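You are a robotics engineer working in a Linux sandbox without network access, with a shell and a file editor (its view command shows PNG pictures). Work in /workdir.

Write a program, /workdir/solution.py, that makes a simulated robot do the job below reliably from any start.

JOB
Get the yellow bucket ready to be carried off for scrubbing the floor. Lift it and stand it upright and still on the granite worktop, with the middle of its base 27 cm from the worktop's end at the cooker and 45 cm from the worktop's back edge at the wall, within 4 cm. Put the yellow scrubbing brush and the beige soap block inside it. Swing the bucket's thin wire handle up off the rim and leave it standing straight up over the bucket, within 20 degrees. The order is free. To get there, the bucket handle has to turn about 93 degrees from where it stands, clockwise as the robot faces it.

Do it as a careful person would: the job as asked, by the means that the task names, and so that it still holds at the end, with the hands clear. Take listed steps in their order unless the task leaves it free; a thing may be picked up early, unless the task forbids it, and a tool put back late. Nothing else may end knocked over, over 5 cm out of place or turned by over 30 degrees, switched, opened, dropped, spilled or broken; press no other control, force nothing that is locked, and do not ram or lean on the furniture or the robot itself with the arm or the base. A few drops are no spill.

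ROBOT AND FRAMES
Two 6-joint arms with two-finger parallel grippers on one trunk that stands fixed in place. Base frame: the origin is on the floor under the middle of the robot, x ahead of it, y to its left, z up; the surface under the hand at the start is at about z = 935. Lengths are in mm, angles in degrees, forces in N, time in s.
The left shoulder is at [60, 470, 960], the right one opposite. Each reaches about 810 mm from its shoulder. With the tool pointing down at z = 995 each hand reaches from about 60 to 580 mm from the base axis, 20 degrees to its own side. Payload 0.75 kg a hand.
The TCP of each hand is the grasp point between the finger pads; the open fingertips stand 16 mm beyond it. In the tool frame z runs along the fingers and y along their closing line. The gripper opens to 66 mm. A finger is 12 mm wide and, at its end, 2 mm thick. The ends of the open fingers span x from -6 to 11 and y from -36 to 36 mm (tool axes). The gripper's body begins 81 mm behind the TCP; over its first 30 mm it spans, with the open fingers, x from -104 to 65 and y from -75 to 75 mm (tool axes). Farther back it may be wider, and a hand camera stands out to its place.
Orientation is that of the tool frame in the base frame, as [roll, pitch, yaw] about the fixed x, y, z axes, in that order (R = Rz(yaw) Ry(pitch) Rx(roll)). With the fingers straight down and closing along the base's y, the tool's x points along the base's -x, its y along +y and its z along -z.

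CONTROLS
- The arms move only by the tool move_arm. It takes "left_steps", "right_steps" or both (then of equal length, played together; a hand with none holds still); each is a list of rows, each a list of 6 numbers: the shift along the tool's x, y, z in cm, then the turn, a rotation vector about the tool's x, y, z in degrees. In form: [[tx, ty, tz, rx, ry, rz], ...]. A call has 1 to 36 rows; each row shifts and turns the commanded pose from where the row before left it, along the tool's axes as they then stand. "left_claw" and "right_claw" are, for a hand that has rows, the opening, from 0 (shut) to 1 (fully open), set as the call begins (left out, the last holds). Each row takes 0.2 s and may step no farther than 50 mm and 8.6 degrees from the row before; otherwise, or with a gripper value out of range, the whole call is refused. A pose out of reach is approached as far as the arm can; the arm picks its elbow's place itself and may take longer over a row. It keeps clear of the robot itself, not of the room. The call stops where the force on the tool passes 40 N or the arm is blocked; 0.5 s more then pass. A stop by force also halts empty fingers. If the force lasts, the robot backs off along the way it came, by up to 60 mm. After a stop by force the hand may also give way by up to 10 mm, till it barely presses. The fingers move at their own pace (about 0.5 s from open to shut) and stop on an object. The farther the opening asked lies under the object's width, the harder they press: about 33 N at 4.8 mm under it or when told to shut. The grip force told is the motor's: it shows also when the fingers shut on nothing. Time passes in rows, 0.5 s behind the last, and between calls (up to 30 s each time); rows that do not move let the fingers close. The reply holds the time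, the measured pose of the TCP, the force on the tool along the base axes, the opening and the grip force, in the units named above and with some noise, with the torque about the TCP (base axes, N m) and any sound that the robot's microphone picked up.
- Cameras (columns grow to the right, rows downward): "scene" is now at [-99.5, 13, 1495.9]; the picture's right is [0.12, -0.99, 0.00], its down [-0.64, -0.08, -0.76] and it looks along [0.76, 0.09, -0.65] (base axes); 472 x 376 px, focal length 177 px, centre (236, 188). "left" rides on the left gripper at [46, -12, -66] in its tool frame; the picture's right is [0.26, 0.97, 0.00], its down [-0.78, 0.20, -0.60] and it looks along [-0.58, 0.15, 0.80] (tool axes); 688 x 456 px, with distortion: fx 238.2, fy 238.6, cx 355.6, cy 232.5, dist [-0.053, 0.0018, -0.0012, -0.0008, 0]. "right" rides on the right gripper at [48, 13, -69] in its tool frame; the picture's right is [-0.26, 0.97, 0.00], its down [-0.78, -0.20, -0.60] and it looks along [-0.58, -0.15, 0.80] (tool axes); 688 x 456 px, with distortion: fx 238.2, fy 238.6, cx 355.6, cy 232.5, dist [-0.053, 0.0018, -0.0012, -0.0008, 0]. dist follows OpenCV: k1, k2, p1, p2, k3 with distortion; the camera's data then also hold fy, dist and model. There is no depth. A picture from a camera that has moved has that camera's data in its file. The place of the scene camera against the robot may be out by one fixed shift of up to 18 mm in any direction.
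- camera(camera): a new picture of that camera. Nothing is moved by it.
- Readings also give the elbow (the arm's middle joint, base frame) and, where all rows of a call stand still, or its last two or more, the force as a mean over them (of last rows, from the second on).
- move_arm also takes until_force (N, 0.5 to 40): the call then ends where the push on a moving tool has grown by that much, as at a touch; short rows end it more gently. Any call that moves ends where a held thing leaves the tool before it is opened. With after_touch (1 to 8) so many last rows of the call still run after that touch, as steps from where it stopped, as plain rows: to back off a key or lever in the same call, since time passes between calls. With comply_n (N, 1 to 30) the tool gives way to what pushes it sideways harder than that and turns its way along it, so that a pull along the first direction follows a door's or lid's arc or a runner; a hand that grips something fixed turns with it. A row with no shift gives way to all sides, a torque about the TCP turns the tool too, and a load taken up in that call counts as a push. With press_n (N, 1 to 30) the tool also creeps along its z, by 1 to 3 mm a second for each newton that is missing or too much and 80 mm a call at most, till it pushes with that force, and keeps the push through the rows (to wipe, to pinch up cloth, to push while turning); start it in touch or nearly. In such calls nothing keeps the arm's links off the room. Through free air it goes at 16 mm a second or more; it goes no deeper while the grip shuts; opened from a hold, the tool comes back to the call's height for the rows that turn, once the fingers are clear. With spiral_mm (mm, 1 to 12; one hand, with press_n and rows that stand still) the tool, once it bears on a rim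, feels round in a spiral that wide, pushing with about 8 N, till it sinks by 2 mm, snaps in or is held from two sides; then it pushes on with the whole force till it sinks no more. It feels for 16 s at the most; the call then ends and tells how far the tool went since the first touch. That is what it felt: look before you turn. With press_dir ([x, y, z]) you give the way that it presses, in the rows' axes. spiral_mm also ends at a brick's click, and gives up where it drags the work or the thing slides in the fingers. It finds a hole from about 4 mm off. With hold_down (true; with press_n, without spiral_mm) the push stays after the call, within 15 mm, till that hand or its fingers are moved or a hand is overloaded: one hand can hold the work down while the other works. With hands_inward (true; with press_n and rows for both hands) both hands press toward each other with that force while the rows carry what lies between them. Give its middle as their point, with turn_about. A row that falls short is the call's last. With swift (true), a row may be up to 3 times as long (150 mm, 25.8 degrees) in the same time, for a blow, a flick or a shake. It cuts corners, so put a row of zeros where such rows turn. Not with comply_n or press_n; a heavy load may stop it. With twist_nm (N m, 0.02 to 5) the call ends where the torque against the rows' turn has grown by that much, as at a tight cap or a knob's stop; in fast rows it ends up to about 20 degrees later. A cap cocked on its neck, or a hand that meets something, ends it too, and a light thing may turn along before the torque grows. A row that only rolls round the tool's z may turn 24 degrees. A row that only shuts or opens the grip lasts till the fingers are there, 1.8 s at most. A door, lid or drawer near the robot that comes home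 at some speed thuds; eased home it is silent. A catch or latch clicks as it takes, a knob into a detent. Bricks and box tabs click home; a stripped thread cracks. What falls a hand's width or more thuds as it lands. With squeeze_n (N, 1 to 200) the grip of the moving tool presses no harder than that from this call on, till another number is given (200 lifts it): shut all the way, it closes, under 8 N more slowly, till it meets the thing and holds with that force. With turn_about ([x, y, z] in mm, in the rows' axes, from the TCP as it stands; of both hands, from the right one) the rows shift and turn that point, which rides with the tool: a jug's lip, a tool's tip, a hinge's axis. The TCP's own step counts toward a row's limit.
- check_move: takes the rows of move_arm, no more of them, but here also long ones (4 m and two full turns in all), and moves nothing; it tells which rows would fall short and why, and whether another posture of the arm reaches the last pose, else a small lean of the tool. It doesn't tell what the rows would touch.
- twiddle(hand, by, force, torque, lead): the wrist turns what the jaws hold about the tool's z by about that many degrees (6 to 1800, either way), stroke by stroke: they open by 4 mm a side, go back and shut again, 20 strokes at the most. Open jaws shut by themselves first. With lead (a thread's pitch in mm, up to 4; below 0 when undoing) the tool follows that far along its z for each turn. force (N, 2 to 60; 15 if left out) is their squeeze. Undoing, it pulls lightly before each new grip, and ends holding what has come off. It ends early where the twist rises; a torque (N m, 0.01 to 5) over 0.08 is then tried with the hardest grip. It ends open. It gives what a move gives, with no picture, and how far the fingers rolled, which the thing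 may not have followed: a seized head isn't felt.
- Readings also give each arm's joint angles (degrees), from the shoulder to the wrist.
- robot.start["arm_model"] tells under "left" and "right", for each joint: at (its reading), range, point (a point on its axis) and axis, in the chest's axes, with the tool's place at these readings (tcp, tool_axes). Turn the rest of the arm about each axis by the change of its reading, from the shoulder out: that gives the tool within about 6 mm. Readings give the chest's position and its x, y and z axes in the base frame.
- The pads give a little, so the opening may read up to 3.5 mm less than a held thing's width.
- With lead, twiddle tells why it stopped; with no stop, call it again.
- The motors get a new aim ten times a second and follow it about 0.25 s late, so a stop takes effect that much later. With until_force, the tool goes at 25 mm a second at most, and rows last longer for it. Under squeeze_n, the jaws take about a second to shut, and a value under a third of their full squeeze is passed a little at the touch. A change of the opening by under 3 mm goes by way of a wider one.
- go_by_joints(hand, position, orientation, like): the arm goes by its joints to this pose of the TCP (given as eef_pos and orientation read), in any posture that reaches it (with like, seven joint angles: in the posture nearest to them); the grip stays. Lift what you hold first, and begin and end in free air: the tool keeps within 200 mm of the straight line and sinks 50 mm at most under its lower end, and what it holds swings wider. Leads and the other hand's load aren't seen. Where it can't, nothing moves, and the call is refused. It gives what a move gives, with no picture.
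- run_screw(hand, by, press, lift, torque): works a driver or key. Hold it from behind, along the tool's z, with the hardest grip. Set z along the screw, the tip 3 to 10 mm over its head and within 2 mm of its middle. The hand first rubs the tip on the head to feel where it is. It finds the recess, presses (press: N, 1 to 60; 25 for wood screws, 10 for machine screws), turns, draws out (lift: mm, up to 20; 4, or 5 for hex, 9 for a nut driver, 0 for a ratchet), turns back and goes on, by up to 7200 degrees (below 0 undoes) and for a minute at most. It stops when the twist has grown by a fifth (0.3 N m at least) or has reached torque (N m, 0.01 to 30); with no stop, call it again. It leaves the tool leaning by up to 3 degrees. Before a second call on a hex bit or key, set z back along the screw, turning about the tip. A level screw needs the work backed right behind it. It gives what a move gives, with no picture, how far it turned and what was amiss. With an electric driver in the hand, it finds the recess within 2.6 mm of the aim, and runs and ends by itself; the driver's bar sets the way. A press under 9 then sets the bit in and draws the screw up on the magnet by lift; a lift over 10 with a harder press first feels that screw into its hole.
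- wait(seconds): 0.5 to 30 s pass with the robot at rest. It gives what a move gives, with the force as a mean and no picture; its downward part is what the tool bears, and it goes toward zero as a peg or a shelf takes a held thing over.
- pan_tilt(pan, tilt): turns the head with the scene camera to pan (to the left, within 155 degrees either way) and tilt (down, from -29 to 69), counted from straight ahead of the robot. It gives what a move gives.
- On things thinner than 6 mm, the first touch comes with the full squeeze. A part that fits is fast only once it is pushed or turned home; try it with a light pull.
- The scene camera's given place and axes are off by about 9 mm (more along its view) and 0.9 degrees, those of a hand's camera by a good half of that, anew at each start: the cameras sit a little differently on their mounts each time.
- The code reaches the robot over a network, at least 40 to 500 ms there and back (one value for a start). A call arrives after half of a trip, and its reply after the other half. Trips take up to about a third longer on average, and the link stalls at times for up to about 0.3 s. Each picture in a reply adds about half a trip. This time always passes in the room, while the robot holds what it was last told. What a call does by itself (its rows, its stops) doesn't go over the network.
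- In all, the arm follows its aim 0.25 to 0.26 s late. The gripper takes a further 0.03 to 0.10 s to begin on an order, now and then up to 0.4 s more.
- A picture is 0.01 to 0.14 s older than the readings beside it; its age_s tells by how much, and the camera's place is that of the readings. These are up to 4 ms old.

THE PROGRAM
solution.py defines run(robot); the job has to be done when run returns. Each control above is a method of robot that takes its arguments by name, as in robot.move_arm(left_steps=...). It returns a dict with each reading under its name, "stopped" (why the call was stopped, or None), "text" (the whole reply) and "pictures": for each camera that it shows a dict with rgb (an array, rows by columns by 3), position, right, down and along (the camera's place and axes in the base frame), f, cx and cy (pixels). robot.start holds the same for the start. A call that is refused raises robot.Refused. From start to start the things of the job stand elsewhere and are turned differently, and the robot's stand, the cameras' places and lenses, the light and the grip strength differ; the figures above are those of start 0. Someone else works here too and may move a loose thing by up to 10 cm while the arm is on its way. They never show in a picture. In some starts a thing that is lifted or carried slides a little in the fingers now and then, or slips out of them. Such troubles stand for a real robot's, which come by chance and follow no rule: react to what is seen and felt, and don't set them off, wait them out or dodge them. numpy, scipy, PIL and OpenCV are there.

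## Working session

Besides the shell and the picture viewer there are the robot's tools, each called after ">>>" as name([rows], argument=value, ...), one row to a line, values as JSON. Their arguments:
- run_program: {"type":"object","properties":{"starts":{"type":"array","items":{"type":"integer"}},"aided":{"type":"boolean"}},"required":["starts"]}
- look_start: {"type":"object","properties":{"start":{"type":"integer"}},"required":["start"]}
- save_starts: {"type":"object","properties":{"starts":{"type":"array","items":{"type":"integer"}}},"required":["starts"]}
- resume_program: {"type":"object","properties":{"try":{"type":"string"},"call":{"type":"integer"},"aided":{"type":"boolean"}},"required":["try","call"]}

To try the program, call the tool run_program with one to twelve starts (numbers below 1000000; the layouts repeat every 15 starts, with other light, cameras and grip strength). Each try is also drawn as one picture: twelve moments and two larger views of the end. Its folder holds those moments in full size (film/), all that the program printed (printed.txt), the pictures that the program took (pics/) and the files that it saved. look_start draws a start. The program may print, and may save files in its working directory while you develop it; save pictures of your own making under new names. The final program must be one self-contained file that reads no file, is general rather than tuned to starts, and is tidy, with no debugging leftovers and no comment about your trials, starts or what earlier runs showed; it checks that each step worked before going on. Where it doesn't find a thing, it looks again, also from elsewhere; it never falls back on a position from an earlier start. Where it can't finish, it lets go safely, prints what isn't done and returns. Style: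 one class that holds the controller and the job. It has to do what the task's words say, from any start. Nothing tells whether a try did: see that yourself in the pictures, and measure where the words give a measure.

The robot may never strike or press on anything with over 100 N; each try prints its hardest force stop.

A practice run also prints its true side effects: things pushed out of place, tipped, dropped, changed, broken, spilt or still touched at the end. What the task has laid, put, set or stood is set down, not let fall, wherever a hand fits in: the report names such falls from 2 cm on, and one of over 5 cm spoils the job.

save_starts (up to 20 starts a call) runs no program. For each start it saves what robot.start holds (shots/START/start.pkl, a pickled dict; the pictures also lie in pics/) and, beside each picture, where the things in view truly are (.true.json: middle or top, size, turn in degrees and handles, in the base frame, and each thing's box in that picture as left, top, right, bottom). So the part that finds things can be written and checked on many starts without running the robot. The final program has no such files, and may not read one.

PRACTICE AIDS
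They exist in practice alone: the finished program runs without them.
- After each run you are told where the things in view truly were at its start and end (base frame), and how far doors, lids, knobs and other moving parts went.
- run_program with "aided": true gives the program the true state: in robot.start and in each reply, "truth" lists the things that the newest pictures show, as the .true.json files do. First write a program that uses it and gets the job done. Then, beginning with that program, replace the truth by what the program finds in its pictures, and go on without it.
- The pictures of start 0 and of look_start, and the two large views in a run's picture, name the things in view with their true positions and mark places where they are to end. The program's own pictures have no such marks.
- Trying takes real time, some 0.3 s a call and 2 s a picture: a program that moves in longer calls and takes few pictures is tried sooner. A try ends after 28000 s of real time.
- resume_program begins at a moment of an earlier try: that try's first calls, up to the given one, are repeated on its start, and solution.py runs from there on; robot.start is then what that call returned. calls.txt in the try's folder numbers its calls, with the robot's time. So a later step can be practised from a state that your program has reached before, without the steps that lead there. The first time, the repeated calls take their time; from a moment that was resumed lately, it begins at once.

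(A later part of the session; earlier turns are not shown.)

>>> run_program(starts=[12000,12016,12032,12048,12064,12080,12096,12112,12128,12144,12160,12176])

```text
start 12000: the program ran to its end; ended at 252 s after 128 calls; force stops 0; side effects: none; picture: runs/043_start12000/film.png
truly, at the start (base frame, mm): bucket middle [470.0, -140.0, 1055.0], turned 180.0 degrees; far worktop top [510.0, 170.0, 949.0], turned -90.0 degrees; scrubbing brush middle [575.0, 287.0, 991.0], turned 91.0 degrees; soap block middle [439.0, 344.0, 968.0], turned -25.0 degrees; bucket handle middle [470.0, -34.0, 1139.0], turned to 93.0 degrees (shut 93.0, open -93.0); front left burner knob middle [318.0, -473.0, 832.0], turned to 0.0 degrees (shut 0.0, open 180.0); back left burner knob middle [318.0, -545.0, 832.0], turned to 0.0 degrees (shut 0.0, open 180.0); oven dial middle [318.0, -340.0, 832.0], turned to 0.0 degrees (shut 0.0, open 240.0); middle burner knob middle [318.0, -618.0, 832.0], turned to 0.0 degrees (shut 0.0, open 180.0); cooker glass lid middle [542.0, -675.0, 940.0], turned to -0.0 degrees (shut 0.0, open 90.0); oven light button middle [323.0, -750.0, 850.0], slid to -0.0 (shut 0.0, open 3.0)
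truly, at the end (base frame, mm): bucket middle [505.0, 46.0, 1055.0], turned -169.0 degrees; far worktop top [510.0, 170.0, 949.0], turned -90.0 degrees; scrubbing brush middle [506.0, 54.0, 1032.0], turned 146.0 degrees; bucket handle middle [506.0, 43.0, 1251.0], turned to -1.7 degrees (shut 93.0, open -93.0); front left burner knob middle [318.0, -473.0, 832.0], turned to 0.0 degrees (shut 0.0, open 180.0); back left burner knob middle [318.0, -545.0, 832.0], turned to 0.0 degrees (shut 0.0, open 180.0); oven dial middle [318.0, -340.0, 832.0], turned to 0.0 degrees (shut 0.0, open 240.0); middle burner knob middle [318.0, -618.0, 832.0], turned to 0.0 degrees (shut 0.0, open 180.0); cooker glass lid middle [542.0, -675.0, 940.0], turned to -0.0 degrees (shut 0.0, open 90.0); oven light button middle [323.0, -750.0, 850.0], slid to -0.0 (shut 0.0, open 3.0)
truly, parts that move: bucket handle turns from 93 (shut) to -93 (open) degrees: 93 at the start, -3 to 93 on the way, -1.7 at the end; front left burner knob turns from 0 (shut) to 180 (open) degrees: 0 at the start, 0 to 0 on the way, 0 at the end; back left burner knob turns from 0 (shut) to 180 (open) degrees: 0 at the start, 0 to 0 on the way, 0 at the end; oven dial turns from 0 (shut) to 240 (open) degrees: 0 at the start, 0 to 0 on the way, 0 at the end; middle burner knob turns from 0 (shut) to 180 (open) degrees: 0 at the start, 0 to 0 on the way, 0 at the end; cooker glass lid turns from 0 (shut) to 90 (open) degrees: -0 at the start, -0 to -0 on the way, -0 at the end; oven light button slides from 0 (shut) to 3 (open) mm: -0 at the start, -0 to -0 on the way, -0 at the end; top green drawer slides from 0 (shut) to 390 (open) mm: 0 at the start, 0 to 0 on the way, 0 at the end
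The bucket stands ready.

start 12016: the program ran to its end; ended at 210 s after 106 calls; force stops 0; side effects: none; picture: runs/043_start12016/film.png
truly, at the start (base frame, mm): bucket middle [543.0, -84.0, 1055.0], turned -90.0 degrees; far worktop top [460.0, 170.0, 949.0], turned -90.0 degrees; scrubbing brush middle [543.0, 310.0, 991.0], turned -1.0 degrees; soap block middle [385.0, 255.0, 968.0], turned -176.0 degrees; bucket handle middle [437.0, -85.0, 1139.0], turned to 93.0 degrees (shut 93.0, open -93.0); front left burner knob middle [268.0, -473.0, 832.0], turned to 0.0 degrees (shut 0.0, open 180.0); back left burner knob middle [268.0, -545.0, 832.0], turned to 0.0 degrees (shut 0.0, open 180.0); oven dial middle [268.0, -340.0, 832.0], turned to 0.0 degrees (shut 0.0, open 240.0); cooker glass lid middle [492.0, -675.0, 940.0], turned to -0.0 degrees (shut 0.0, open 90.0); middle burner knob middle [268.0, -618.0, 832.0], turned to 0.0 degrees (shut 0.0, open 180.0); coffee cup middle [692.0, 636.0, 1196.0], turned 71.0 degrees
truly, at the end (base frame, mm): bucket middle [454.0, 50.0, 1055.0], turned -131.0 degrees; far worktop top [460.0, 170.0, 949.0], turned -90.0 degrees; scrubbing brush middle [461.0, 54.0, 1032.0], turned -54.0 degrees; soap block middle [459.0, 56.0, 971.0], turned 126.0 degrees; bucket handle middle [456.0, 48.0, 1251.0], turned to -1.4 degrees (shut 93.0, open -93.0); front left burner knob middle [268.0, -473.0, 832.0], turned to 0.0 degrees (shut 0.0, open 180.0); back left burner knob middle [268.0, -545.0, 832.0], turned to 0.0 degrees (shut 0.0, open 180.0); oven dial middle [268.0, -340.0, 832.0], turned to 0.0 degrees (shut 0.0, open 240.0); cooker glass lid middle [492.0, -675.0, 940.0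], turned to -0.0 degrees (shut 0.0, open 90.0); middle burner knob middle [268.0, -618.0, 832.0], turned to 0.0 degrees (shut 0.0, open 180.0); coffee cup middle [692.0, 636.0, 1196.0], turned 71.0 degrees
truly, parts that move: bucket handle turns from 93 (shut) to -93 (open) degrees: 93 at the start, -1.8 to 93 on the way, -1.4 at the end; front left burner knob turns from 0 (shut) to 180 (open) degrees: 0 at the start, 0 to 0 on the way, 0 at the end; back left burner knob turns from 0 (shut) to 180 (open) degrees: 0 at the start, 0 to 0 on the way, 0 at the end; oven dial turns from 0 (shut) to 240 (open) degrees: 0 at the start, 0 to 0 on the way, 0 at the end; cooker glass lid turns from 0 (shut) to 90 (open) degrees: -0 at the start, -0 to -0 on the way, -0 at the end; middle burner knob turns from 0 (shut) to 180 (open) degrees: 0 at the start, 0 to 0 on the way, 0 at the end; top green drawer slides from 0 (shut) to 390 (open) mm: 0 at the start, 0 to 0 on the way, 0 at the end
The bucket stands ready.

start 12032: the program ran to its end; ended at 217 s after 113 calls; force stops 0; side effects: none; picture: runs/043_start12032/film.png
truly, at the start (base frame, mm): bucket middle [523.0, -45.0, 1055.0], turned -74.0 degrees; far worktop top [510.0, 170.0, 949.0], turned -90.0 degrees; scrubbing brush middle [579.0, 289.0, 991.0], turned -34.0 degrees; soap block middle [386.0, 355.0, 968.0], turned 180.0 degrees; bucket handle middle [421.0, -74.0, 1139.0], turned to 93.0 degrees (shut 93.0, open -93.0); front left burner knob middle [318.0, -473.0, 832.0], turned to 0.0 degrees (shut 0.0, open 180.0); back left burner knob middle [318.0, -545.0, 832.0], turned to 0.0 degrees (shut 0.0, open 180.0); oven dial middle [318.0, -340.0, 832.0], turned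 to 0.0 degrees (shut 0.0, open 240.0); middle burner knob middle [318.0, -618.0, 832.0], turned to 0.0 degrees (shut 0.0, open 180.0); cooker glass lid middle [542.0, -675.0, 940.0], turned to -0.0 degrees (shut 0.0, open 90.0); oven light button middle [323.0, -750.0, 850.0], slid to -0.0 (shut 0.0, open 3.0)
truly, at the end (base frame, mm): bucket middle [512.0, 52.0, 1055.0], turned -112.0 degrees; far worktop top [510.0, 170.0, 949.0], turned -90.0 degrees; scrubbing brush middle [509.0, 55.0, 1032.0], turned -64.0 degrees; soap block middle [503.0, 62.0, 971.0], turned 114.0 degrees; bucket handle middle [513.0, 51.0, 1251.0], turned to -0.6 degrees (shut 93.0, open -93.0); front left burner knob middle [318.0, -473.0, 832.0], turned to 0.0 degrees (shut 0.0, open 180.0); back left burner knob middle [318.0, -545.0, 832.0], turned to 0.0 degrees (shut 0.0, open 180.0); oven dial middle [318.0, -340.0, 832.0], turned to 0.0 degrees (shut 0.0, open 240.0); middle burner knob middle [318.0, -618.0, 832.0], turned to 0.0 degrees (shut 0.0, open 180.0); cooker glass lid middle [542.0, -675.0, 940.0], turned to -0.0 degrees (shut 0.0, open 90.0); oven light button middle [323.0, -750.0, 850.0], slid to -0.0 (shut 0.0, open 3.0)
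truly, parts that move: bucket handle turns from 93 (shut) to -93 (open) degrees: 93 at the start, -5.5 to 93 on the way, -0.6 at the end; front left burner knob turns from 0 (shut) to 180 (open) degrees: 0 at the start, 0 to 0 on the way, 0 at the end; back left burner knob turns from 0 (shut) to 180 (open) degrees: 0 at the start, 0 to 0 on the way, 0 at the end; oven dial turns from 0 (shut) to 240 (open) degrees: 0 at the start, 0 to 0 on the way, 0 at the end; middle burner knob turns from 0 (shut) to 180 (open) degrees: 0 at the start, 0 to 0 on the way, 0 at the end; cooker glass lid turns from 0 (shut) to 90 (open) degrees: -0 at the start, -0 to -0 on the way, -0 at the end; oven light button slides from 0 (shut) to 3 (open) mm: -0 at the start, -0 to -0 on the way, -0 at the end; top green drawer slides from 0 (shut) to 390 (open) mm: 0 at the start, 0 to 0 on the way, 0 at the end
Trying again: no hand can carry the bucket by its rim
The bucket stands ready.

start 12048: the program ran to its end; ended at 253 s after 142 calls; force stops 0; side effects: none; picture: runs/043_start12048/film.png
truly, at the start (base frame, mm): bucket middle [479.0, -122.0, 1055.0], turned 91.0 degrees; far worktop top [510.0, 170.0, 949.0], turned -90.0 degrees; scrubbing brush middle [527.0, 330.0, 991.0], turned -162.0 degrees; soap block middle [373.0, 265.0, 968.0], turned -164.0 degrees; front left burner knob middle [318.0, -473.0, 832.0], turned to 0.0 degrees (shut 0.0, open 180.0); back left burner knob middle [318.0, -545.0, 832.0], turned to 0.0 degrees (shut 0.0, open 180.0); oven dial middle [318.0, -340.0, 832.0], turned to 0.0 degrees (shut 0.0, open 240.0); middle burner knob middle [318.0, -618.0, 832.0], turned to 0.0 degrees (shut 0.0, open 180.0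); cooker glass lid middle [542.0, -675.0, 940.0], turned to -0.0 degrees (shut 0.0, open 90.0); oven light button middle [323.0, -750.0, 850.0], slid to -0.0 (shut 0.0, open 3.0)
truly, at the end (base frame, mm): bucket middle [507.0, 53.0, 1055.0], turned 177.0 degrees; far worktop top [510.0, 170.0, 949.0], turned -90.0 degrees; scrubbing brush middle [503.0, 56.0, 1032.0], turned 148.0 degrees; soap block middle [505.0, 50.0, 971.0], turned 147.0 degrees; bucket handle middle [507.0, 44.0, 1251.0], turned to -4.5 degrees (shut 93.0, open -93.0); front left burner knob middle [318.0, -473.0, 832.0], turned to 0.0 degrees (shut 0.0, open 180.0); back left burner knob middle [318.0, -545.0, 832.0], turned to 0.0 degrees (shut 0.0, open 180.0); oven dial middle [318.0, -340.0, 832.0], turned to 0.0 degrees (shut 0.0, open 240.0); middle burner knob middle [318.0, -618.0, 832.0], turned to 0.0 degrees (shut 0.0, open 180.0); cooker glass lid middle [542.0, -675.0, 940.0], turned to -0.0 degrees (shut 0.0, open 90.0); oven light button middle [323.0, -750.0, 850.0], slid to -0.0 (shut 0.0, open 3.0)
truly, parts that move: front left burner knob turns from 0 (shut) to 180 (open) degrees: 0 at the start, 0 to 0 on the way, 0 at the end; back left burner knob turns from 0 (shut) to 180 (open) degrees: 0 at the start, 0 to 0 on the way, 0 at the end; oven dial turns from 0 (shut) to 240 (open) degrees: 0 at the start, 0 to 0 on the way, 0 at the end; middle burner knob turns from 0 (shut) to 180 (open) degrees: 0 at the start, 0 to 0 on the way, 0 at the end; cooker glass lid turns from 0 (shut) to 90 (open) degrees: -0 at the start, -0 to -0 on the way, -0 at the end; oven light button slides from 0 (shut) to 3 (open) mm: -0 at the start, -0 to -0 on the way, -0 at the end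; bucket handle turns from 93 (shut) to -93 (open) degrees: 93 at the start, -4.5 to 93 on the way, -4.5 at the end; top green drawer slides from 0 (shut) to 390 (open) mm: 0 at the start, 0 to 0 on the way, 0 at the end
The bucket stands ready.

start 12064: the program ran to its end; ended at 181 s after 99 calls; force stops 0; side effects: none; picture: runs/043_start12064/film.png
truly, at the start (base frame, mm): bucket middle [503.0, -98.0, 1055.0], turned 80.0 degrees; far worktop top [510.0, 170.0, 949.0], turned -90.0 degrees; scrubbing brush middle [652.0, 336.0, 991.0], turned 25.0 degrees; soap block middle [483.0, 268.0, 968.0], turned -42.0 degrees; front left burner knob middle [318.0, -473.0, 832.0], turned to 0.0 degrees (shut 0.0, open 180.0); back left burner knob middle [318.0, -545.0, 832.0], turned to 0.0 degrees (shut 0.0, open 180.0); oven dial middle [318.0, -340.0, 832.0], turned to 0.0 degrees (shut 0.0, open 240.0); middle burner knob middle [318.0, -618.0, 832.0], turned to 0.0 degrees (shut 0.0, open 180.0); cooker glass lid middle [542.0, -675.0, 940.0], turned to -0.0 degrees (shut 0.0, open 90.0); oven light button middle [323.0, -750.0, 850.0], slid to -0.0 (shut 0.0, open 3.0)
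truly, at the end (base frame, mm): bucket middle [506.0, 50.0, 1055.0], turned 180.0 degrees; far worktop top [510.0, 170.0, 949.0], turned -90.0 degrees; scrubbing brush middle [508.0, 50.0, 1032.0], turned -28.0 degrees; soap block middle [503.0, 50.0, 971.0], turned -28.0 degrees; bucket handle middle [506.0, 46.0, 1251.0], turned to -2.0 degrees (shut 93.0, open -93.0); front left burner knob middle [318.0, -473.0, 832.0], turned to 0.0 degrees (shut 0.0, open 180.0); back left burner knob middle [318.0, -545.0, 832.0], turned to 0.0 degrees (shut 0.0, open 180.0); oven dial middle [318.0, -340.0, 832.0], turned to 0.0 degrees (shut 0.0, open 240.0); middle burner knob middle [318.0, -618.0, 832.0], turned to 0.0 degrees (shut 0.0, open 180.0); cooker glass lid middle [542.0, -675.0, 940.0], turned to -0.0 degrees (shut 0.0, open 90.0); oven light button middle [323.0, -750.0, 850.0], slid to -0.0 (shut 0.0, open 3.0)
truly, parts that move: front left burner knob turns from 0 (shut) to 180 (open) degrees: 0 at the start, 0 to 0 on the way, 0 at the end; back left burner knob turns from 0 (shut) to 180 (open) degrees: 0 at the start, 0 to 0 on the way, 0 at the end; oven dial turns from 0 (shut) to 240 (open) degrees: 0 at the start, 0 to 0 on the way, 0 at the end; middle burner knob turns from 0 (shut) to 180 (open) degrees: 0 at the start, 0 to 0 on the way, 0 at the end; cooker glass lid turns from 0 (shut) to 90 (open) degrees: -0 at the start, -0 to -0 on the way, -0 at the end; oven light button slides from 0 (shut) to 3 (open) mm: -0 at the start, -0 to -0 on the way, -0 at the end; bucket handle turns from 93 (shut) to -93 (open) degrees: 93 at the start, -2 to 93 on the way, -2 at the end; top green drawer slides from 0 (shut) to 390 (open) mm: 0 at the start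, 0 to 0 on the way, 0 at the end
The bucket stands ready.

start 12080: the program ran to its end; ended at 232 s after 124 calls; force stops 0; side effects: none; picture: runs/043_start12080/film.png
truly, at the start (base frame, mm): bucket middle [487.0, -47.0, 1055.0], turned 7.0 degrees; far worktop top [510.0, 170.0, 949.0], turned -90.0 degrees; scrubbing brush middle [548.0, 410.0, 991.0], turned 62.0 degrees; soap block middle [406.0, 262.0, 968.0], turned 145.0 degrees; bucket handle middle [500.0, -152.0, 1139.0], turned to 93.0 degrees (shut 93.0, open -93.0); front left burner knob middle [318.0, -473.0, 832.0], turned to 0.0 degrees (shut 0.0, open 180.0); back left burner knob middle [318.0, -545.0, 832.0], turned to 0.0 degrees (shut 0.0, open 180.0); oven dial middle [318.0, -340.0, 832.0], turned to 0.0 degrees (shut 0.0, open 240.0); middle burner knob middle [318.0, -618.0, 832.0], turned to 0.0 degrees (shut 0.0, open 180.0); cooker glass lid middle [542.0, -675.0, 940.0], turned to -0.0 degrees (shut 0.0, open 90.0); oven light button middle [323.0, -750.0, 850.0], slid to -0.0 (shut 0.0, open 3.0)
truly, at the end (base frame, mm): bucket middle [504.0, 51.0, 1055.0], turned -112.0 degrees; far worktop top [510.0, 170.0, 949.0], turned -90.0 degrees; scrubbing brush middle [509.0, 54.0, 1032.0], turned -56.0 degrees; soap block middle [505.0, 55.0, 971.0], turned 123.0 degrees; bucket handle middle [510.0, 49.0, 1251.0], turned to -3.0 degrees (shut 93.0, open -93.0); front left burner knob middle [318.0, -473.0, 832.0], turned to 0.0 degrees (shut 0.0, open 180.0); back left burner knob middle [318.0, -545.0, 832.0], turned to 0.0 degrees (shut 0.0, open 180.0); oven dial middle [318.0, -340.0, 832.0], turned to 0.0 degrees (shut 0.0, open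 240.0); middle burner knob middle [318.0, -618.0, 832.0], turned to 0.0 degrees (shut 0.0, open 180.0); cooker glass lid middle [542.0, -675.0, 940.0], turned to -0.0 degrees (shut 0.0, open 90.0); oven light button middle [323.0, -750.0, 850.0], slid to -0.0 (shut 0.0, open 3.0)
truly, parts that move: bucket handle turns from 93 (shut) to -93 (open) degrees: 93 at the start, -3 to 93 on the way, -3 at the end; front left burner knob turns from 0 (shut) to 180 (open) degrees: 0 at the start, 0 to 0 on the way, 0 at the end; back left burner knob turns from 0 (shut) to 180 (open) degrees: 0 at the start, 0 to 0 on the way, 0 at the end; oven dial turns from 0 (shut) to 240 (open) degrees: 0 at the start, 0 to 0 on the way, 0 at the end; middle burner knob turns from 0 (shut) to 180 (open) degrees: 0 at the start, 0 to 0 on the way, 0 at the end; cooker glass lid turns from 0 (shut) to 90 (open) degrees: -0 at the start, -0 to -0 on the way, -0 at the end; oven light button slides from 0 (shut) to 3 (open) mm: -0 at the start, -0 to -0 on the way, -0 at the end; top green drawer slides from 0 (shut) to 390 (open) mm: 0 at the start, 0 to 0 on the way, 0 at the end
Trying again: the right hand cannot reach there
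The bucket stands ready.

start 12096: the program ran to its end; ended at 224 s after 118 calls; force stops 0; side effects: none; picture: runs/043_start12096/film.png
truly, at the start (base frame, mm): bucket middle [502.0, -136.0, 1055.0], turned 80.0 degrees; far worktop top [460.0, 120.0, 949.0], turned -90.0 degrees; scrubbing brush middle [571.0, 310.0, 991.0], turned -116.0 degrees; soap block middle [419.0, 319.0, 968.0], turned -143.0 degrees; bucket handle middle [607.0, -154.0, 1139.0], turned to 93.0 degrees (shut 93.0, open -93.0); front left burner knob middle [268.0, -523.0, 832.0], turned to 0.0 degrees (shut 0.0, open 180.0); oven dial middle [268.0, -390.0, 832.0], turned to 0.0 degrees (shut 0.0, open 240.0); back left burner knob middle [268.0, -595.0, 832.0], turned to 0.0 degrees (shut 0.0, open 180.0); middle burner knob middle [268.0, -668.0, 832.0], turned to 0.0 degrees (shut 0.0, open 180.0); cooker glass lid middle [492.0, -725.0, 940.0], turned to -0.0 degrees (shut 0.0, open 90.0); coffee cup middle [692.0, 586.0, 1196.0], turned 71.0 degrees; coffee cup middle [691.0, 619.0, 1051.0], turned 7.0 degrees
truly, at the end (base frame, mm): bucket middle [443.0, -3.0, 1055.0], turned -176.0 degrees; far worktop top [460.0, 120.0, 949.0], turned -90.0 degrees; scrubbing brush middle [441.0, 2.0, 1032.0], turned 132.0 degrees; bucket handle middle [443.0, -5.0, 1251.0], turned to -1.1 degrees (shut 93.0, open -93.0); front left burner knob middle [268.0, -523.0, 832.0], turned to 0.0 degrees (shut 0.0, open 180.0); oven dial middle [268.0, -390.0, 832.0], turned to 0.0 degrees (shut 0.0, open 240.0); back left burner knob middle [268.0, -595.0, 832.0], turned to 0.0 degrees (shut 0.0, open 180.0); middle burner knob middle [268.0, -668.0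, 832.0], turned to 0.0 degrees (shut 0.0, open 180.0); cooker glass lid middle [492.0, -725.0, 940.0], turned to -0.0 degrees (shut 0.0, open 90.0); coffee cup middle [692.0, 586.0, 1196.0], turned 71.0 degrees; coffee cup middle [691.0, 619.0, 1051.0], turned 7.0 degrees
truly, parts that move: bucket handle turns from 93 (shut) to -93 (open) degrees: 93 at the start, -1.1 to 93 on the way, -1.1 at the end; front left burner knob turns from 0 (shut) to 180 (open) degrees: 0 at the start, 0 to 0 on the way, 0 at the end; oven dial turns from 0 (shut) to 240 (open) degrees: 0 at the start, 0 to 0 on the way, 0 at the end; back left burner knob turns from 0 (shut) to 180 (open) degrees: 0 at the start, 0 to 0 on the way, 0 at the end; middle burner knob turns from 0 (shut) to 180 (open) degrees: 0 at the start, 0 to 0 on the way, 0 at the end; cooker glass lid turns from 0 (shut) to 90 (open) degrees: -0 at the start, -0 to -0 on the way, -0 at the end; microwave time dial turns from 0 (shut) to 330 (open) degrees: -0 at the start, -0 to -0 on the way, -0 at the end; microwave stop button slides from 0 (shut) to 3 (open) mm: -0 at the start, -0 to -0 on the way, -0 at the end
Trying again: the soap is not where it was
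The bucket stands ready.

start 12112: the program ran to its end; ended at 245 s after 116 calls; force stops 0; side effects: none; picture: runs/043_start12112/film.png
truly, at the start (base frame, mm): bucket middle [381.0, -35.0, 1055.0], turned 76.0 degrees; far worktop top [460.0, 220.0, 949.0], turned -90.0 degrees; scrubbing brush middle [505.0, 462.0, 991.0], turned 56.0 degrees; soap block middle [314.0, 333.0, 968.0], turned -60.0 degrees; back left burner knob middle [268.0, -495.0, 832.0], turned to 0.0 degrees (shut 0.0, open 180.0); cooker glass lid middle [492.0, -625.0, 940.0], turned to -0.0 degrees (shut 0.0, open 90.0); front left burner knob middle [268.0, -423.0, 832.0], turned to 0.0 degrees (shut 0.0, open 180.0); middle burner knob middle [268.0, -568.0, 832.0], turned to 0.0 degrees (shut 0.0, open 180.0); oven dial middle [268.0, -290.0, 832.0], turned to 0.0 degrees (shut 0.0, open 240.0); coffee cup middle [692.0, 686.0, 1196.0], turned 71.0 degrees
truly, at the end (base frame, mm): bucket middle [451.0, 98.0, 1055.0], turned -145.0 degrees; far worktop top [460.0, 220.0, 949.0], turned -90.0 degrees; scrubbing brush middle [450.0, 97.0, 1032.0], turned -43.0 degrees; bucket handle middle [451.0, 98.0, 1251.0], turned to -0.0 degrees (shut 93.0, open -93.0); back left burner knob middle [268.0, -495.0, 832.0], turned to 0.0 degrees (shut 0.0, open 180.0); cooker glass lid middle [492.0, -625.0, 940.0], turned to -0.0 degrees (shut 0.0, open 90.0); front left burner knob middle [268.0, -423.0, 832.0], turned to 0.0 degrees (shut 0.0, open 180.0); middle burner knob middle [268.0, -568.0, 832.0], turned to 0.0 degrees (shut 0.0, open 180.0); oven dial middle [268.0, -290.0, 832.0], turned to 0.0 degrees (shut 0.0, open 240.0); coffee cup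 middle [692.0, 686.0, 1196.0], turned 71.0 degrees
truly, parts that move: back left burner knob turns from 0 (shut) to 180 (open) degrees: 0 at the start, 0 to 0 on the way, 0 at the end; cooker glass lid turns from 0 (shut) to 90 (open) degrees: -0 at the start, -0 to -0 on the way, -0 at the end; front left burner knob turns from 0 (shut) to 180 (open) degrees: 0 at the start, 0 to 0 on the way, 0 at the end; middle burner knob turns from 0 (shut) to 180 (open) degrees: 0 at the start, 0 to 0 on the way, 0 at the end; oven dial turns from 0 (shut) to 240 (open) degrees: 0 at the start, 0 to 0 on the way, 0 at the end; bucket handle turns from 93 (shut) to -93 (open) degrees: 93 at the start, -1 to 93 on the way, -0 at the end; top green drawer slides from 0 (shut) to 390 (open) mm: 0 at the start, 0 to 0 on the way, 0 at the end
The bucket stands ready.

start 12128: the program ran to its end; ended at 236 s after 125 calls; force stops 0; side effects: none; picture: runs/043_start12128/film.png
truly, at the start (base frame, mm): bucket middle [490.0, -62.0, 1055.0], turned 75.0 degrees; far worktop top [510.0, 170.0, 949.0], turned -90.0 degrees; scrubbing brush middle [631.0, 372.0, 991.0], turned -77.0 degrees; soap block middle [429.0, 298.0, 968.0], turned 18.0 degrees; front left burner knob middle [318.0, -473.0, 832.0], turned to 0.0 degrees (shut 0.0, open 180.0); back left burner knob middle [318.0, -545.0, 832.0], turned to 0.0 degrees (shut 0.0, open 180.0); oven dial middle [318.0, -340.0, 832.0], turned to 0.0 degrees (shut 0.0, open 240.0); middle burner knob middle [318.0, -618.0, 832.0], turned to 0.0 degrees (shut 0.0, open 180.0); cooker glass lid middle [542.0, -675.0, 940.0], turned to -0.0 degrees (shut 0.0, open 90.0); oven light button middle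 [323.0, -750.0, 850.0], slid to -0.0 (shut 0.0, open 3.0)
truly, at the end (base frame, mm): bucket middle [507.0, 43.0, 1055.0], turned -161.0 degrees; far worktop top [510.0, 170.0, 949.0], turned -90.0 degrees; scrubbing brush middle [511.0, 52.0, 1032.0], turned -31.0 degrees; bucket handle middle [506.0, 44.0, 1251.0], turned to 1.0 degrees (shut 93.0, open -93.0); front left burner knob middle [318.0, -473.0, 832.0], turned to 0.0 degrees (shut 0.0, open 180.0); back left burner knob middle [318.0, -545.0, 832.0], turned to 0.0 degrees (shut 0.0, open 180.0); oven dial middle [318.0, -340.0, 832.0], turned to 0.0 degrees (shut 0.0, open 240.0); middle burner knob middle [318.0, -618.0, 832.0], turned to 0.0 degrees (shut 0.0, open 180.0); cooker glass lid middle [542.0, -675.0, 940.0], turned to -0.0 degrees (shut 0.0, open 90.0); oven light button middle [323.0, -750.0, 850.0], slid to -0.0 (shut 0.0, open 3.0)
truly, parts that move: front left burner knob turns from 0 (shut) to 180 (open) degrees: 0 at the start, 0 to 0 on the way, 0 at the end; back left burner knob turns from 0 (shut) to 180 (open) degrees: 0 at the start, 0 to 0 on the way, 0 at the end; oven dial turns from 0 (shut) to 240 (open) degrees: 0 at the start, 0 to 0 on the way, 0 at the end; middle burner knob turns from 0 (shut) to 180 (open) degrees: 0 at the start, 0 to 0 on the way, 0 at the end; cooker glass lid turns from 0 (shut) to 90 (open) degrees: -0 at the start, -0 to -0 on the way, -0 at the end; oven light button slides from 0 (shut) to 3 (open) mm: -0 at the start, -0 to -0 on the way, -0 at the end; bucket handle turns from 93 (shut) to -93 (open) degrees: 93 at the start, -3.9 to 93 on the way, 1 at the end; top green drawer slides from 0 (shut) to 390 (open) mm: 0 at the start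, 0 to 0 on the way, 0 at the end
Trying again: the brush has been moved
The bucket stands ready.

start 12144: the program ran to its end; ended at 231 s after 126 calls; force stops 0; side effects: none; picture: runs/043_start12144/film.png
truly, at the start (base frame, mm): bucket middle [464.0, -80.0, 1055.0], turned -8.0 degrees; far worktop top [510.0, 170.0, 949.0], turned -90.0 degrees; scrubbing brush middle [660.0, 317.0, 991.0], turned -172.0 degrees; soap block middle [441.0, 295.0, 968.0], turned -79.0 degrees; bucket handle middle [449.0, -185.0, 1139.0], turned to 93.0 degrees (shut 93.0, open -93.0); front left burner knob middle [318.0, -473.0, 832.0], turned to 0.0 degrees (shut 0.0, open 180.0); back left burner knob middle [318.0, -545.0, 832.0], turned to 0.0 degrees (shut 0.0, open 180.0); oven dial middle [318.0, -340.0, 832.0], turned to 0.0 degrees (shut 0.0, open 240.0); middle burner knob middle [318.0, -618.0, 832.0], turned to 0.0 degrees (shut 0.0, open 180.0); cooker glass lid middle [542.0, -675.0, 940.0], turned to -0.0 degrees (shut 0.0, open 90.0); oven light button middle [323.0, -750.0, 850.0], slid to -0.0 (shut 0.0, open 3.0)
truly, at the end (base frame, mm): bucket middle [504.0, 45.0, 1055.0], turned -111.0 degrees; far worktop top [510.0, 170.0, 949.0], turned -90.0 degrees; scrubbing brush middle [502.0, 51.0, 1032.0], turned 133.0 degrees; bucket handle middle [505.0, 45.0, 1251.0], turned to -0.6 degrees (shut 93.0, open -93.0); front left burner knob middle [318.0, -473.0, 832.0], turned to 0.0 degrees (shut 0.0, open 180.0); back left burner knob middle [318.0, -545.0, 832.0], turned to 0.0 degrees (shut 0.0, open 180.0); oven dial middle [318.0, -340.0, 832.0], turned to 0.0 degrees (shut 0.0, open 240.0); middle burner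 knob middle [318.0, -618.0, 832.0], turned to 0.0 degrees (shut 0.0, open 180.0); cooker glass lid middle [542.0, -675.0, 940.0], turned to -0.0 degrees (shut 0.0, open 90.0); oven light button middle [323.0, -750.0, 850.0], slid to -0.0 (shut 0.0, open 3.0)
truly, parts that move: bucket handle turns from 93 (shut) to -93 (open) degrees: 93 at the start, -1.8 to 93 on the way, -0.6 at the end; front left burner knob turns from 0 (shut) to 180 (open) degrees: 0 at the start, 0 to 0 on the way, 0 at the end; back left burner knob turns from 0 (shut) to 180 (open) degrees: 0 at the start, 0 to 0 on the way, 0 at the end; oven dial turns from 0 (shut) to 240 (open) degrees: 0 at the start, 0 to 0 on the way, 0 at the end; middle burner knob turns from 0 (shut) to 180 (open) degrees: 0 at the start, 0 to 0 on the way, 0 at the end; cooker glass lid turns from 0 (shut) to 90 (open) degrees: -0 at the start, -0 to -0 on the way, -0 at the end; oven light button slides from 0 (shut) to 3 (open) mm: -0 at the start, -0 to -0 on the way, -0 at the end; top green drawer slides from 0 (shut) to 390 (open) mm: 0 at the start, 0 to 0 on the way, 0 at the end
Trying again: no hand can carry the bucket by its rim
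The bucket stands ready.

start 12160: the program ran to its end; ended at 274 s after 122 calls; force stops 0; side effects: none; picture: runs/043_start12160/film.png
truly, at the start (base frame, mm): bucket middle [479.0, -55.0, 1055.0], turned -160.0 degrees; far worktop top [460.0, 170.0, 949.0], turned -90.0 degrees; scrubbing brush middle [607.0, 391.0, 991.0], turned -151.0 degrees; soap block middle [371.0, 259.0, 968.0], turned -159.0 degrees; bucket handle middle [442.0, 45.0, 1139.0], turned to 93.0 degrees (shut 93.0, open -93.0); front left burner knob middle [268.0, -473.0, 832.0], turned to 0.0 degrees (shut 0.0, open 180.0); back left burner knob middle [268.0, -545.0, 832.0], turned to 0.0 degrees (shut 0.0, open 180.0); oven dial middle [268.0, -340.0, 832.0], turned to 0.0 degrees (shut 0.0, open 240.0); cooker glass lid middle [492.0, -675.0, 940.0], turned to -0.0 degrees (shut 0.0, open 90.0); middle burner knob middle [268.0, -618.0, 832.0], turned to 0.0 degrees (shut 0.0, open 180.0); coffee cup middle [692.0, 636.0, 1196.0], turned 71.0 degrees
truly, at the end (base frame, mm): bucket middle [456.0, 46.0, 1055.0], turned -154.0 degrees; far worktop top [460.0, 170.0, 949.0], turned -90.0 degrees; scrubbing brush middle [456.0, 46.0, 1032.0], turned 126.0 degrees; bucket handle middle [458.0, 41.0, 1251.0], turned to -2.5 degrees (shut 93.0, open -93.0); front left burner knob middle [268.0, -473.0, 832.0], turned to 0.0 degrees (shut 0.0, open 180.0); back left burner knob middle [268.0, -545.0, 832.0], turned to 0.0 degrees (shut 0.0, open 180.0); oven dial middle [268.0, -340.0, 832.0], turned to 0.0 degrees (shut 0.0, open 240.0); cooker glass lid middle [492.0, -675.0, 940.0], turned to -0.0 degrees (shut 0.0, open 90.0); middle burner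 knob middle [268.0, -618.0, 832.0], turned to 0.0 degrees (shut 0.0, open 180.0); coffee cup middle [692.0, 636.0, 1196.0], turned 71.0 degrees
truly, parts that move: bucket handle turns from 93 (shut) to -93 (open) degrees: 93 at the start, -3.4 to 93 on the way, -2.5 at the end; front left burner knob turns from 0 (shut) to 180 (open) degrees: 0 at the start, 0 to 0 on the way, 0 at the end; back left burner knob turns from 0 (shut) to 180 (open) degrees: 0 at the start, 0 to 0 on the way, 0 at the end; oven dial turns from 0 (shut) to 240 (open) degrees: 0 at the start, 0 to 0 on the way, 0 at the end; cooker glass lid turns from 0 (shut) to 90 (open) degrees: -0 at the start, -0 to -0 on the way, -0 at the end; middle burner knob turns from 0 (shut) to 180 (open) degrees: 0 at the start, 0 to 0 on the way, 0 at the end; top green drawer slides from 0 (shut) to 390 (open) mm: 0 at the start, 0 to 0 on the way, 0 at the end
The bucket stands ready.

start 12176: the program ran to its end; ended at 205 s after 112 calls; force stops 0; side effects: none; picture: runs/043_start12176/film.png
truly, at the start (base frame, mm): bucket middle [510.0, -76.0, 1055.0], turned -89.0 degrees; far worktop top [460.0, 120.0, 949.0], turned -90.0 degrees; scrubbing brush middle [528.0, 191.0, 991.0], turned 164.0 degrees; soap block middle [523.0, 306.0, 968.0], turned -146.0 degrees; bucket handle middle [404.0, -78.0, 1139.0], turned to 93.0 degrees (shut 93.0, open -93.0); front left burner knob middle [268.0, -523.0, 832.0], turned to 0.0 degrees (shut 0.0, open 180.0); oven dial middle [268.0, -390.0, 832.0], turned to 0.0 degrees (shut 0.0, open 240.0); back left burner knob middle [268.0, -595.0, 832.0], turned to 0.0 degrees (shut 0.0, open 180.0); middle burner knob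 middle [268.0, -668.0, 832.0], turned to 0.0 degrees (shut 0.0, open 180.0); cooker glass lid middle [492.0, -725.0, 940.0], turned to -0.0 degrees (shut 0.0, open 90.0); coffee cup middle [692.0, 586.0, 1196.0], turned 71.0 degrees; coffee cup middle [691.0, 619.0, 1051.0], turned 7.0 degrees
truly, at the end (base frame, mm): bucket middle [456.0, -5.0, 1055.0], turned -126.0 degrees; far worktop top [460.0, 120.0, 949.0], turned -90.0 degrees; scrubbing brush middle [443.0, -9.0, 1032.0], turned 126.0 degrees; soap block middle [450.0, 0.0, 971.0], turned 124.0 degrees; bucket handle middle [455.0, -4.0, 1251.0], turned to 0.6 degrees (shut 93.0, open -93.0); front left burner knob middle [268.0, -523.0, 832.0], turned to 0.0 degrees (shut 0.0, open 180.0); oven dial middle [268.0, -390.0, 832.0], turned to 0.0 degrees (shut 0.0, open 240.0); back left burner knob middle [268.0, -595.0, 832.0], turned to 0.0 degrees (shut 0.0, open 180.0); middle burner knob middle [268.0, -668.0, 832.0], turned to 0.0 degrees (shut 0.0, open 180.0); cooker glass lid middle [492.0, -725.0, 940.0], turned to -0.0 degrees (shut 0.0, open 90.0); coffee cup middle [692.0, 586.0, 1196.0], turned 71.0 degrees; coffee cup middle [691.0, 619.0, 1051.0], turned 7.0 degrees; coffee cup middle [714.0, 648.0, 1172.0], turned -58.0 degrees
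truly, parts that move: bucket handle turns from 93 (shut) to -93 (open) degrees: 93 at the start, -2.6 to 93 on the way, 0.6 at the end; front left burner knob turns from 0 (shut) to 180 (open) degrees: 0 at the start, 0 to 0 on the way, 0 at the end; oven dial turns from 0 (shut) to 240 (open) degrees: 0 at the start, 0 to 0 on the way, 0 at the end; back left burner knob turns from 0 (shut) to 180 (open) degrees: 0 at the start, 0 to 0 on the way, 0 at the end; middle burner knob turns from 0 (shut) to 180 (open) degrees: 0 at the start, 0 to 0 on the way, 0 at the end; cooker glass lid turns from 0 (shut) to 90 (open) degrees: -0 at the start, -0 to -0 on the way, -0 at the end; microwave time dial turns from 0 (shut) to 330 (open) degrees: -0 at the start, -0 to -0 on the way, -0 at the end; microwave stop button slides from 0 (shut) to 3 (open) mm: -0 at the start, -0 to -0 on the way, -0 at the end
Trying again: the bucket has been moved
The bucket stands ready.
```

>>> run_program(starts=[12192,12208,12224])

```text
start 12192: the program ran to its end; ended at 242 s after 113 calls; force stops 0; side effects: none; picture: runs/044_start12192/film.png
truly, at the start (base frame, mm): bucket middle [476.0, -78.0, 1055.0], turned 8.0 degrees; far worktop top [460.0, 220.0, 949.0], turned -90.0 degrees; scrubbing brush middle [520.0, 409.0, 991.0], turned 161.0 degrees; soap block middle [331.0, 386.0, 968.0], turned -42.0 degrees; bucket handle middle [491.0, -183.0, 1139.0], turned to 93.0 degrees (shut 93.0, open -93.0); cooker glass lid middle [492.0, -625.0, 940.0], turned to -0.0 degrees (shut 0.0, open 90.0); back left burner knob middle [268.0, -495.0, 832.0], turned to 0.0 degrees (shut 0.0, open 180.0); front left burner knob middle [268.0,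 -423.0, 832.0], turned to 0.0 degrees (shut 0.0, open 180.0); middle burner knob middle [268.0, -568.0, 832.0], turned to 0.0 degrees (shut 0.0, open 180.0); oven dial middle [268.0, -290.0, 832.0], turned to 0.0 degrees (shut 0.0, open 240.0); coffee cup middle [692.0, 686.0, 1196.0], turned 71.0 degrees
truly, at the end (base frame, mm): bucket middle [458.0, 94.0, 1055.0], turned -100.0 degrees; far worktop top [460.0, 220.0, 949.0], turned -90.0 degrees; scrubbing brush middle [451.0, 95.0, 1032.0], turned 132.0 degrees; soap block middle [448.0, 96.0, 971.0], turned -48.0 degrees; bucket handle middle [458.0, 94.0, 1251.0], turned to -0.2 degrees (shut 93.0, open -93.0); cooker glass lid middle [492.0, -625.0, 940.0], turned to -0.0 degrees (shut 0.0, open 90.0); back left burner knob middle [268.0, -495.0, 832.0], turned to 0.0 degrees (shut 0.0, open 180.0); front left burner knob middle [268.0, -423.0, 832.0], turned to 0.0 degrees (shut 0.0, open 180.0); middle burner knob middle [268.0, -568.0, 832.0], turned to 0.0 degrees (shut 0.0, open 180.0); oven dial middle [268.0, -290.0, 832.0], turned to 0.0 degrees (shut 0.0, open 240.0); coffee cup middle [692.0, 686.0, 1196.0], turned 71.0 degrees
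truly, parts that move: bucket handle turns from 93 (shut) to -93 (open) degrees: 93 at the start, -4.5 to 93 on the way, -0.2 at the end; cooker glass lid turns from 0 (shut) to 90 (open) degrees: -0 at the start, -0 to -0 on the way, -0 at the end; back left burner knob turns from 0 (shut) to 180 (open) degrees: 0 at the start, 0 to 0 on the way, 0 at the end; front left burner knob turns from 0 (shut) to 180 (open) degrees: 0 at the start, 0 to 0 on the way, 0 at the end; middle burner knob turns from 0 (shut) to 180 (open) degrees: 0 at the start, 0 to 0 on the way, 0 at the end; oven dial turns from 0 (shut) to 240 (open) degrees: 0 at the start, 0 to 0 on the way, 0 at the end; top green drawer slides from 0 (shut) to 390 (open) mm: 0 at the start, 0 to 0 on the way, 0 at the end
The bucket stands ready.

start 12208: the program ran to its end; ended at 200 s after 98 calls; force stops 0; side effects: none; picture: runs/044_start12208/film.png
truly, at the start (base frame, mm): bucket middle [479.0, -114.0, 1055.0], turned -171.0 degrees; far worktop top [460.0, 170.0, 949.0], turned -90.0 degrees; scrubbing brush middle [491.0, 363.0, 991.0], turned 79.0 degrees; soap block middle [335.0, 333.0, 968.0], turned -179.0 degrees; bucket handle middle [462.0, -9.0, 1139.0], turned to 93.0 degrees (shut 93.0, open -93.0); front left burner knob middle [268.0, -473.0, 832.0], turned to 0.0 degrees (shut 0.0, open 180.0); back left burner knob middle [268.0, -545.0, 832.0], turned to 0.0 degrees (shut 0.0, open 180.0); oven dial middle [268.0, -340.0, 832.0], turned to 0.0 degrees (shut 0.0, open 240.0); cooker glass lid middle [492.0, -675.0, 940.0], turned to -0.0 degrees (shut 0.0, open 90.0); middle burner knob middle [268.0, -618.0, 832.0], turned to 0.0 degrees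 (shut 0.0, open 180.0); coffee cup middle [692.0, 636.0, 1196.0], turned 71.0 degrees
truly, at the end (base frame, mm): bucket middle [452.0, 48.0, 1055.0], turned -155.0 degrees; far worktop top [460.0, 170.0, 949.0], turned -90.0 degrees; scrubbing brush middle [451.0, 52.0, 1032.0], turned -46.0 degrees; soap block middle [446.0, 54.0, 971.0], turned 136.0 degrees; bucket handle middle [453.0, 46.0, 1251.0], turned to -1.2 degrees (shut 93.0, open -93.0); front left burner knob middle [268.0, -473.0, 832.0], turned to 0.0 degrees (shut 0.0, open 180.0); back left burner knob middle [268.0, -545.0, 832.0], turned to 0.0 degrees (shut 0.0, open 180.0); oven dial middle [268.0, -340.0, 832.0], turned to 0.0 degrees (shut 0.0, open 240.0); cooker glass lid middle [492.0, -675.0, 940.0], turned to -0.0 degrees (shut 0.0, open 90.0); middle burner knob middle [268.0, -618.0, 832.0], turned to 0.0 degrees (shut 0.0, open 180.0); coffee cup middle [692.0, 636.0, 1196.0], turned 71.0 degrees
truly, parts that move: bucket handle turns from 93 (shut) to -93 (open) degrees: 93 at the start, -2.5 to 93 on the way, -1.2 at the end; front left burner knob turns from 0 (shut) to 180 (open) degrees: 0 at the start, 0 to 0 on the way, 0 at the end; back left burner knob turns from 0 (shut) to 180 (open) degrees: 0 at the start, 0 to 0 on the way, 0 at the end; oven dial turns from 0 (shut) to 240 (open) degrees: 0 at the start, 0 to 0 on the way, 0 at the end; cooker glass lid turns from 0 (shut) to 90 (open) degrees: -0 at the start, -0 to -0 on the way, -0 at the end; middle burner knob turns from 0 (shut) to 180 (open) degrees: 0 at the start, 0 to 0 on the way, 0 at the end; top green drawer slides from 0 (shut) to 390 (open) mm: 0 at the start, 0 to 0 on the way, 0 at the end
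The bucket stands ready.

start 12224: the program ran to its end; ended at 263 s after 115 calls; force stops 0; side effects: none; picture: runs/044_start12224/film.png
truly, at the start (base frame, mm): bucket middle [480.0, -69.0, 1055.0], turned 90.0 degrees; far worktop top [510.0, 220.0, 949.0], turned -90.0 degrees; scrubbing brush middle [530.0, 324.0, 991.0], turned 20.0 degrees; soap block middle [392.0, 309.0, 968.0], turned 84.0 degrees; back left burner knob middle [318.0, -495.0, 832.0], turned to 0.0 degrees (shut 0.0, open 180.0); front left burner knob middle [318.0, -423.0, 832.0], turned to 0.0 degrees (shut 0.0, open 180.0); middle burner knob middle [318.0, -568.0, 832.0], turned to 0.0 degrees (shut 0.0, open 180.0); cooker glass lid middle [542.0, -625.0, 940.0], turned to -0.0 degrees (shut 0.0, open 90.0); oven dial middle [318.0, -290.0, 832.0], turned to 0.0 degrees (shut 0.0, open 240.0); oven light button middle [323.0, -700.0, 850.0], slid to -0.0 (shut 0.0, open 3.0)
truly, at the end (base frame, mm): bucket middle [506.0, 101.0, 1055.0], turned -164.0 degrees; far worktop top [510.0, 220.0, 949.0], turned -90.0 degrees; scrubbing brush middle [508.0, 105.0, 1032.0], turned -22.0 degrees; soap block middle [498.0, 106.0, 971.0], turned 157.0 degrees; bucket handle middle [507.0, 96.0, 1251.0], turned to -2.5 degrees (shut 93.0, open -93.0); back left burner knob middle [318.0, -495.0, 832.0], turned to 0.0 degrees (shut 0.0, open 180.0); front left burner knob middle [318.0, -423.0, 832.0], turned to 0.0 degrees (shut 0.0, open 180.0); middle burner knob middle [318.0, -568.0, 832.0], turned to 0.0 degrees (shut 0.0, open 180.0); cooker glass lid middle [542.0, -625.0, 940.0], turned to -0.0 degrees (shut 0.0, open 90.0); oven dial middle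 [318.0, -290.0, 832.0], turned to 0.0 degrees (shut 0.0, open 240.0); oven light button middle [323.0, -700.0, 850.0], slid to -0.0 (shut 0.0, open 3.0)
truly, parts that move: back left burner knob turns from 0 (shut) to 180 (open) degrees: 0 at the start, 0 to 0 on the way, 0 at the end; front left burner knob turns from 0 (shut) to 180 (open) degrees: 0 at the start, 0 to 0 on the way, 0 at the end; middle burner knob turns from 0 (shut) to 180 (open) degrees: 0 at the start, 0 to 0 on the way, 0 at the end; cooker glass lid turns from 0 (shut) to 90 (open) degrees: -0 at the start, -0 to -0 on the way, -0 at the end; oven dial turns from 0 (shut) to 240 (open) degrees: 0 at the start, 0 to 0 on the way, 0 at the end; oven light button slides from 0 (shut) to 3 (open) mm: -0 at the start, -0 to -0 on the way, -0 at the end; bucket handle turns from 93 (shut) to -93 (open) degrees: 93 at the start, -2.5 to 93 on the way, -2.5 at the end; top green drawer slides from 0 (shut) to 390 (open) mm: 0 at the start, 0 to 0 on the way, 0 at the end
The bucket stands ready.
```

```bash
cd /workdir/dev; cat inside.py; OMP_NUM_THREADS=1 python inside.py 12000 12096 12112 12128 12144 12160; ls -la inside.png
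```

```text
import glob,json,sys,numpy as np
from PIL import Image, ImageDraw
rows=[]
for r in sys.argv[1:]:
    d=glob.glob(f'/workdir/runs/*_start{r}')[-1]
    calls=[l.split()[-1] for l in open(d+'/calls.txt')]
    ps=[(int(f.split('/')[-1][:3]),f) for f in sorted(glob.glob(d+'/pics/*_left.png'))]
    pairs=[b for a,b in zip(ps,ps[1:]) if b[0]==a[0]+1 and json.load(open(b[1][:-3]+'json'))['position'][2]>1240 and a[0]>8]
    print(r,[p[0] for p in pairs]); rows.append((r,pairs[-5:]))
W,H=250,150
im=Image.new('RGB',(W*5,H*len(rows)))
for i,(r,ps) in enumerate(rows):
    for k,(n,f) in enumerate(ps):
        t=Image.open(f).crop((235,0,485,150)); ImageDraw.Draw(t).text((4,136),f'{r} pic {n}',fill=(255,0,0))
        im.paste(t,(k*W,i*H))
im.save('/workdir/dev/inside.png')
12000 [53, 81, 86, 116]
12096 [31, 47, 73, 79, 106]
12112 [52, 80, 85, 109]
12128 [49, 73, 79, 92, 115]
12144 [59, 86, 91, 116]
12160 [48, 76, 82, 113]
-rw-r--r-- 1 agent agent 1093999 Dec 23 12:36 inside.png
```

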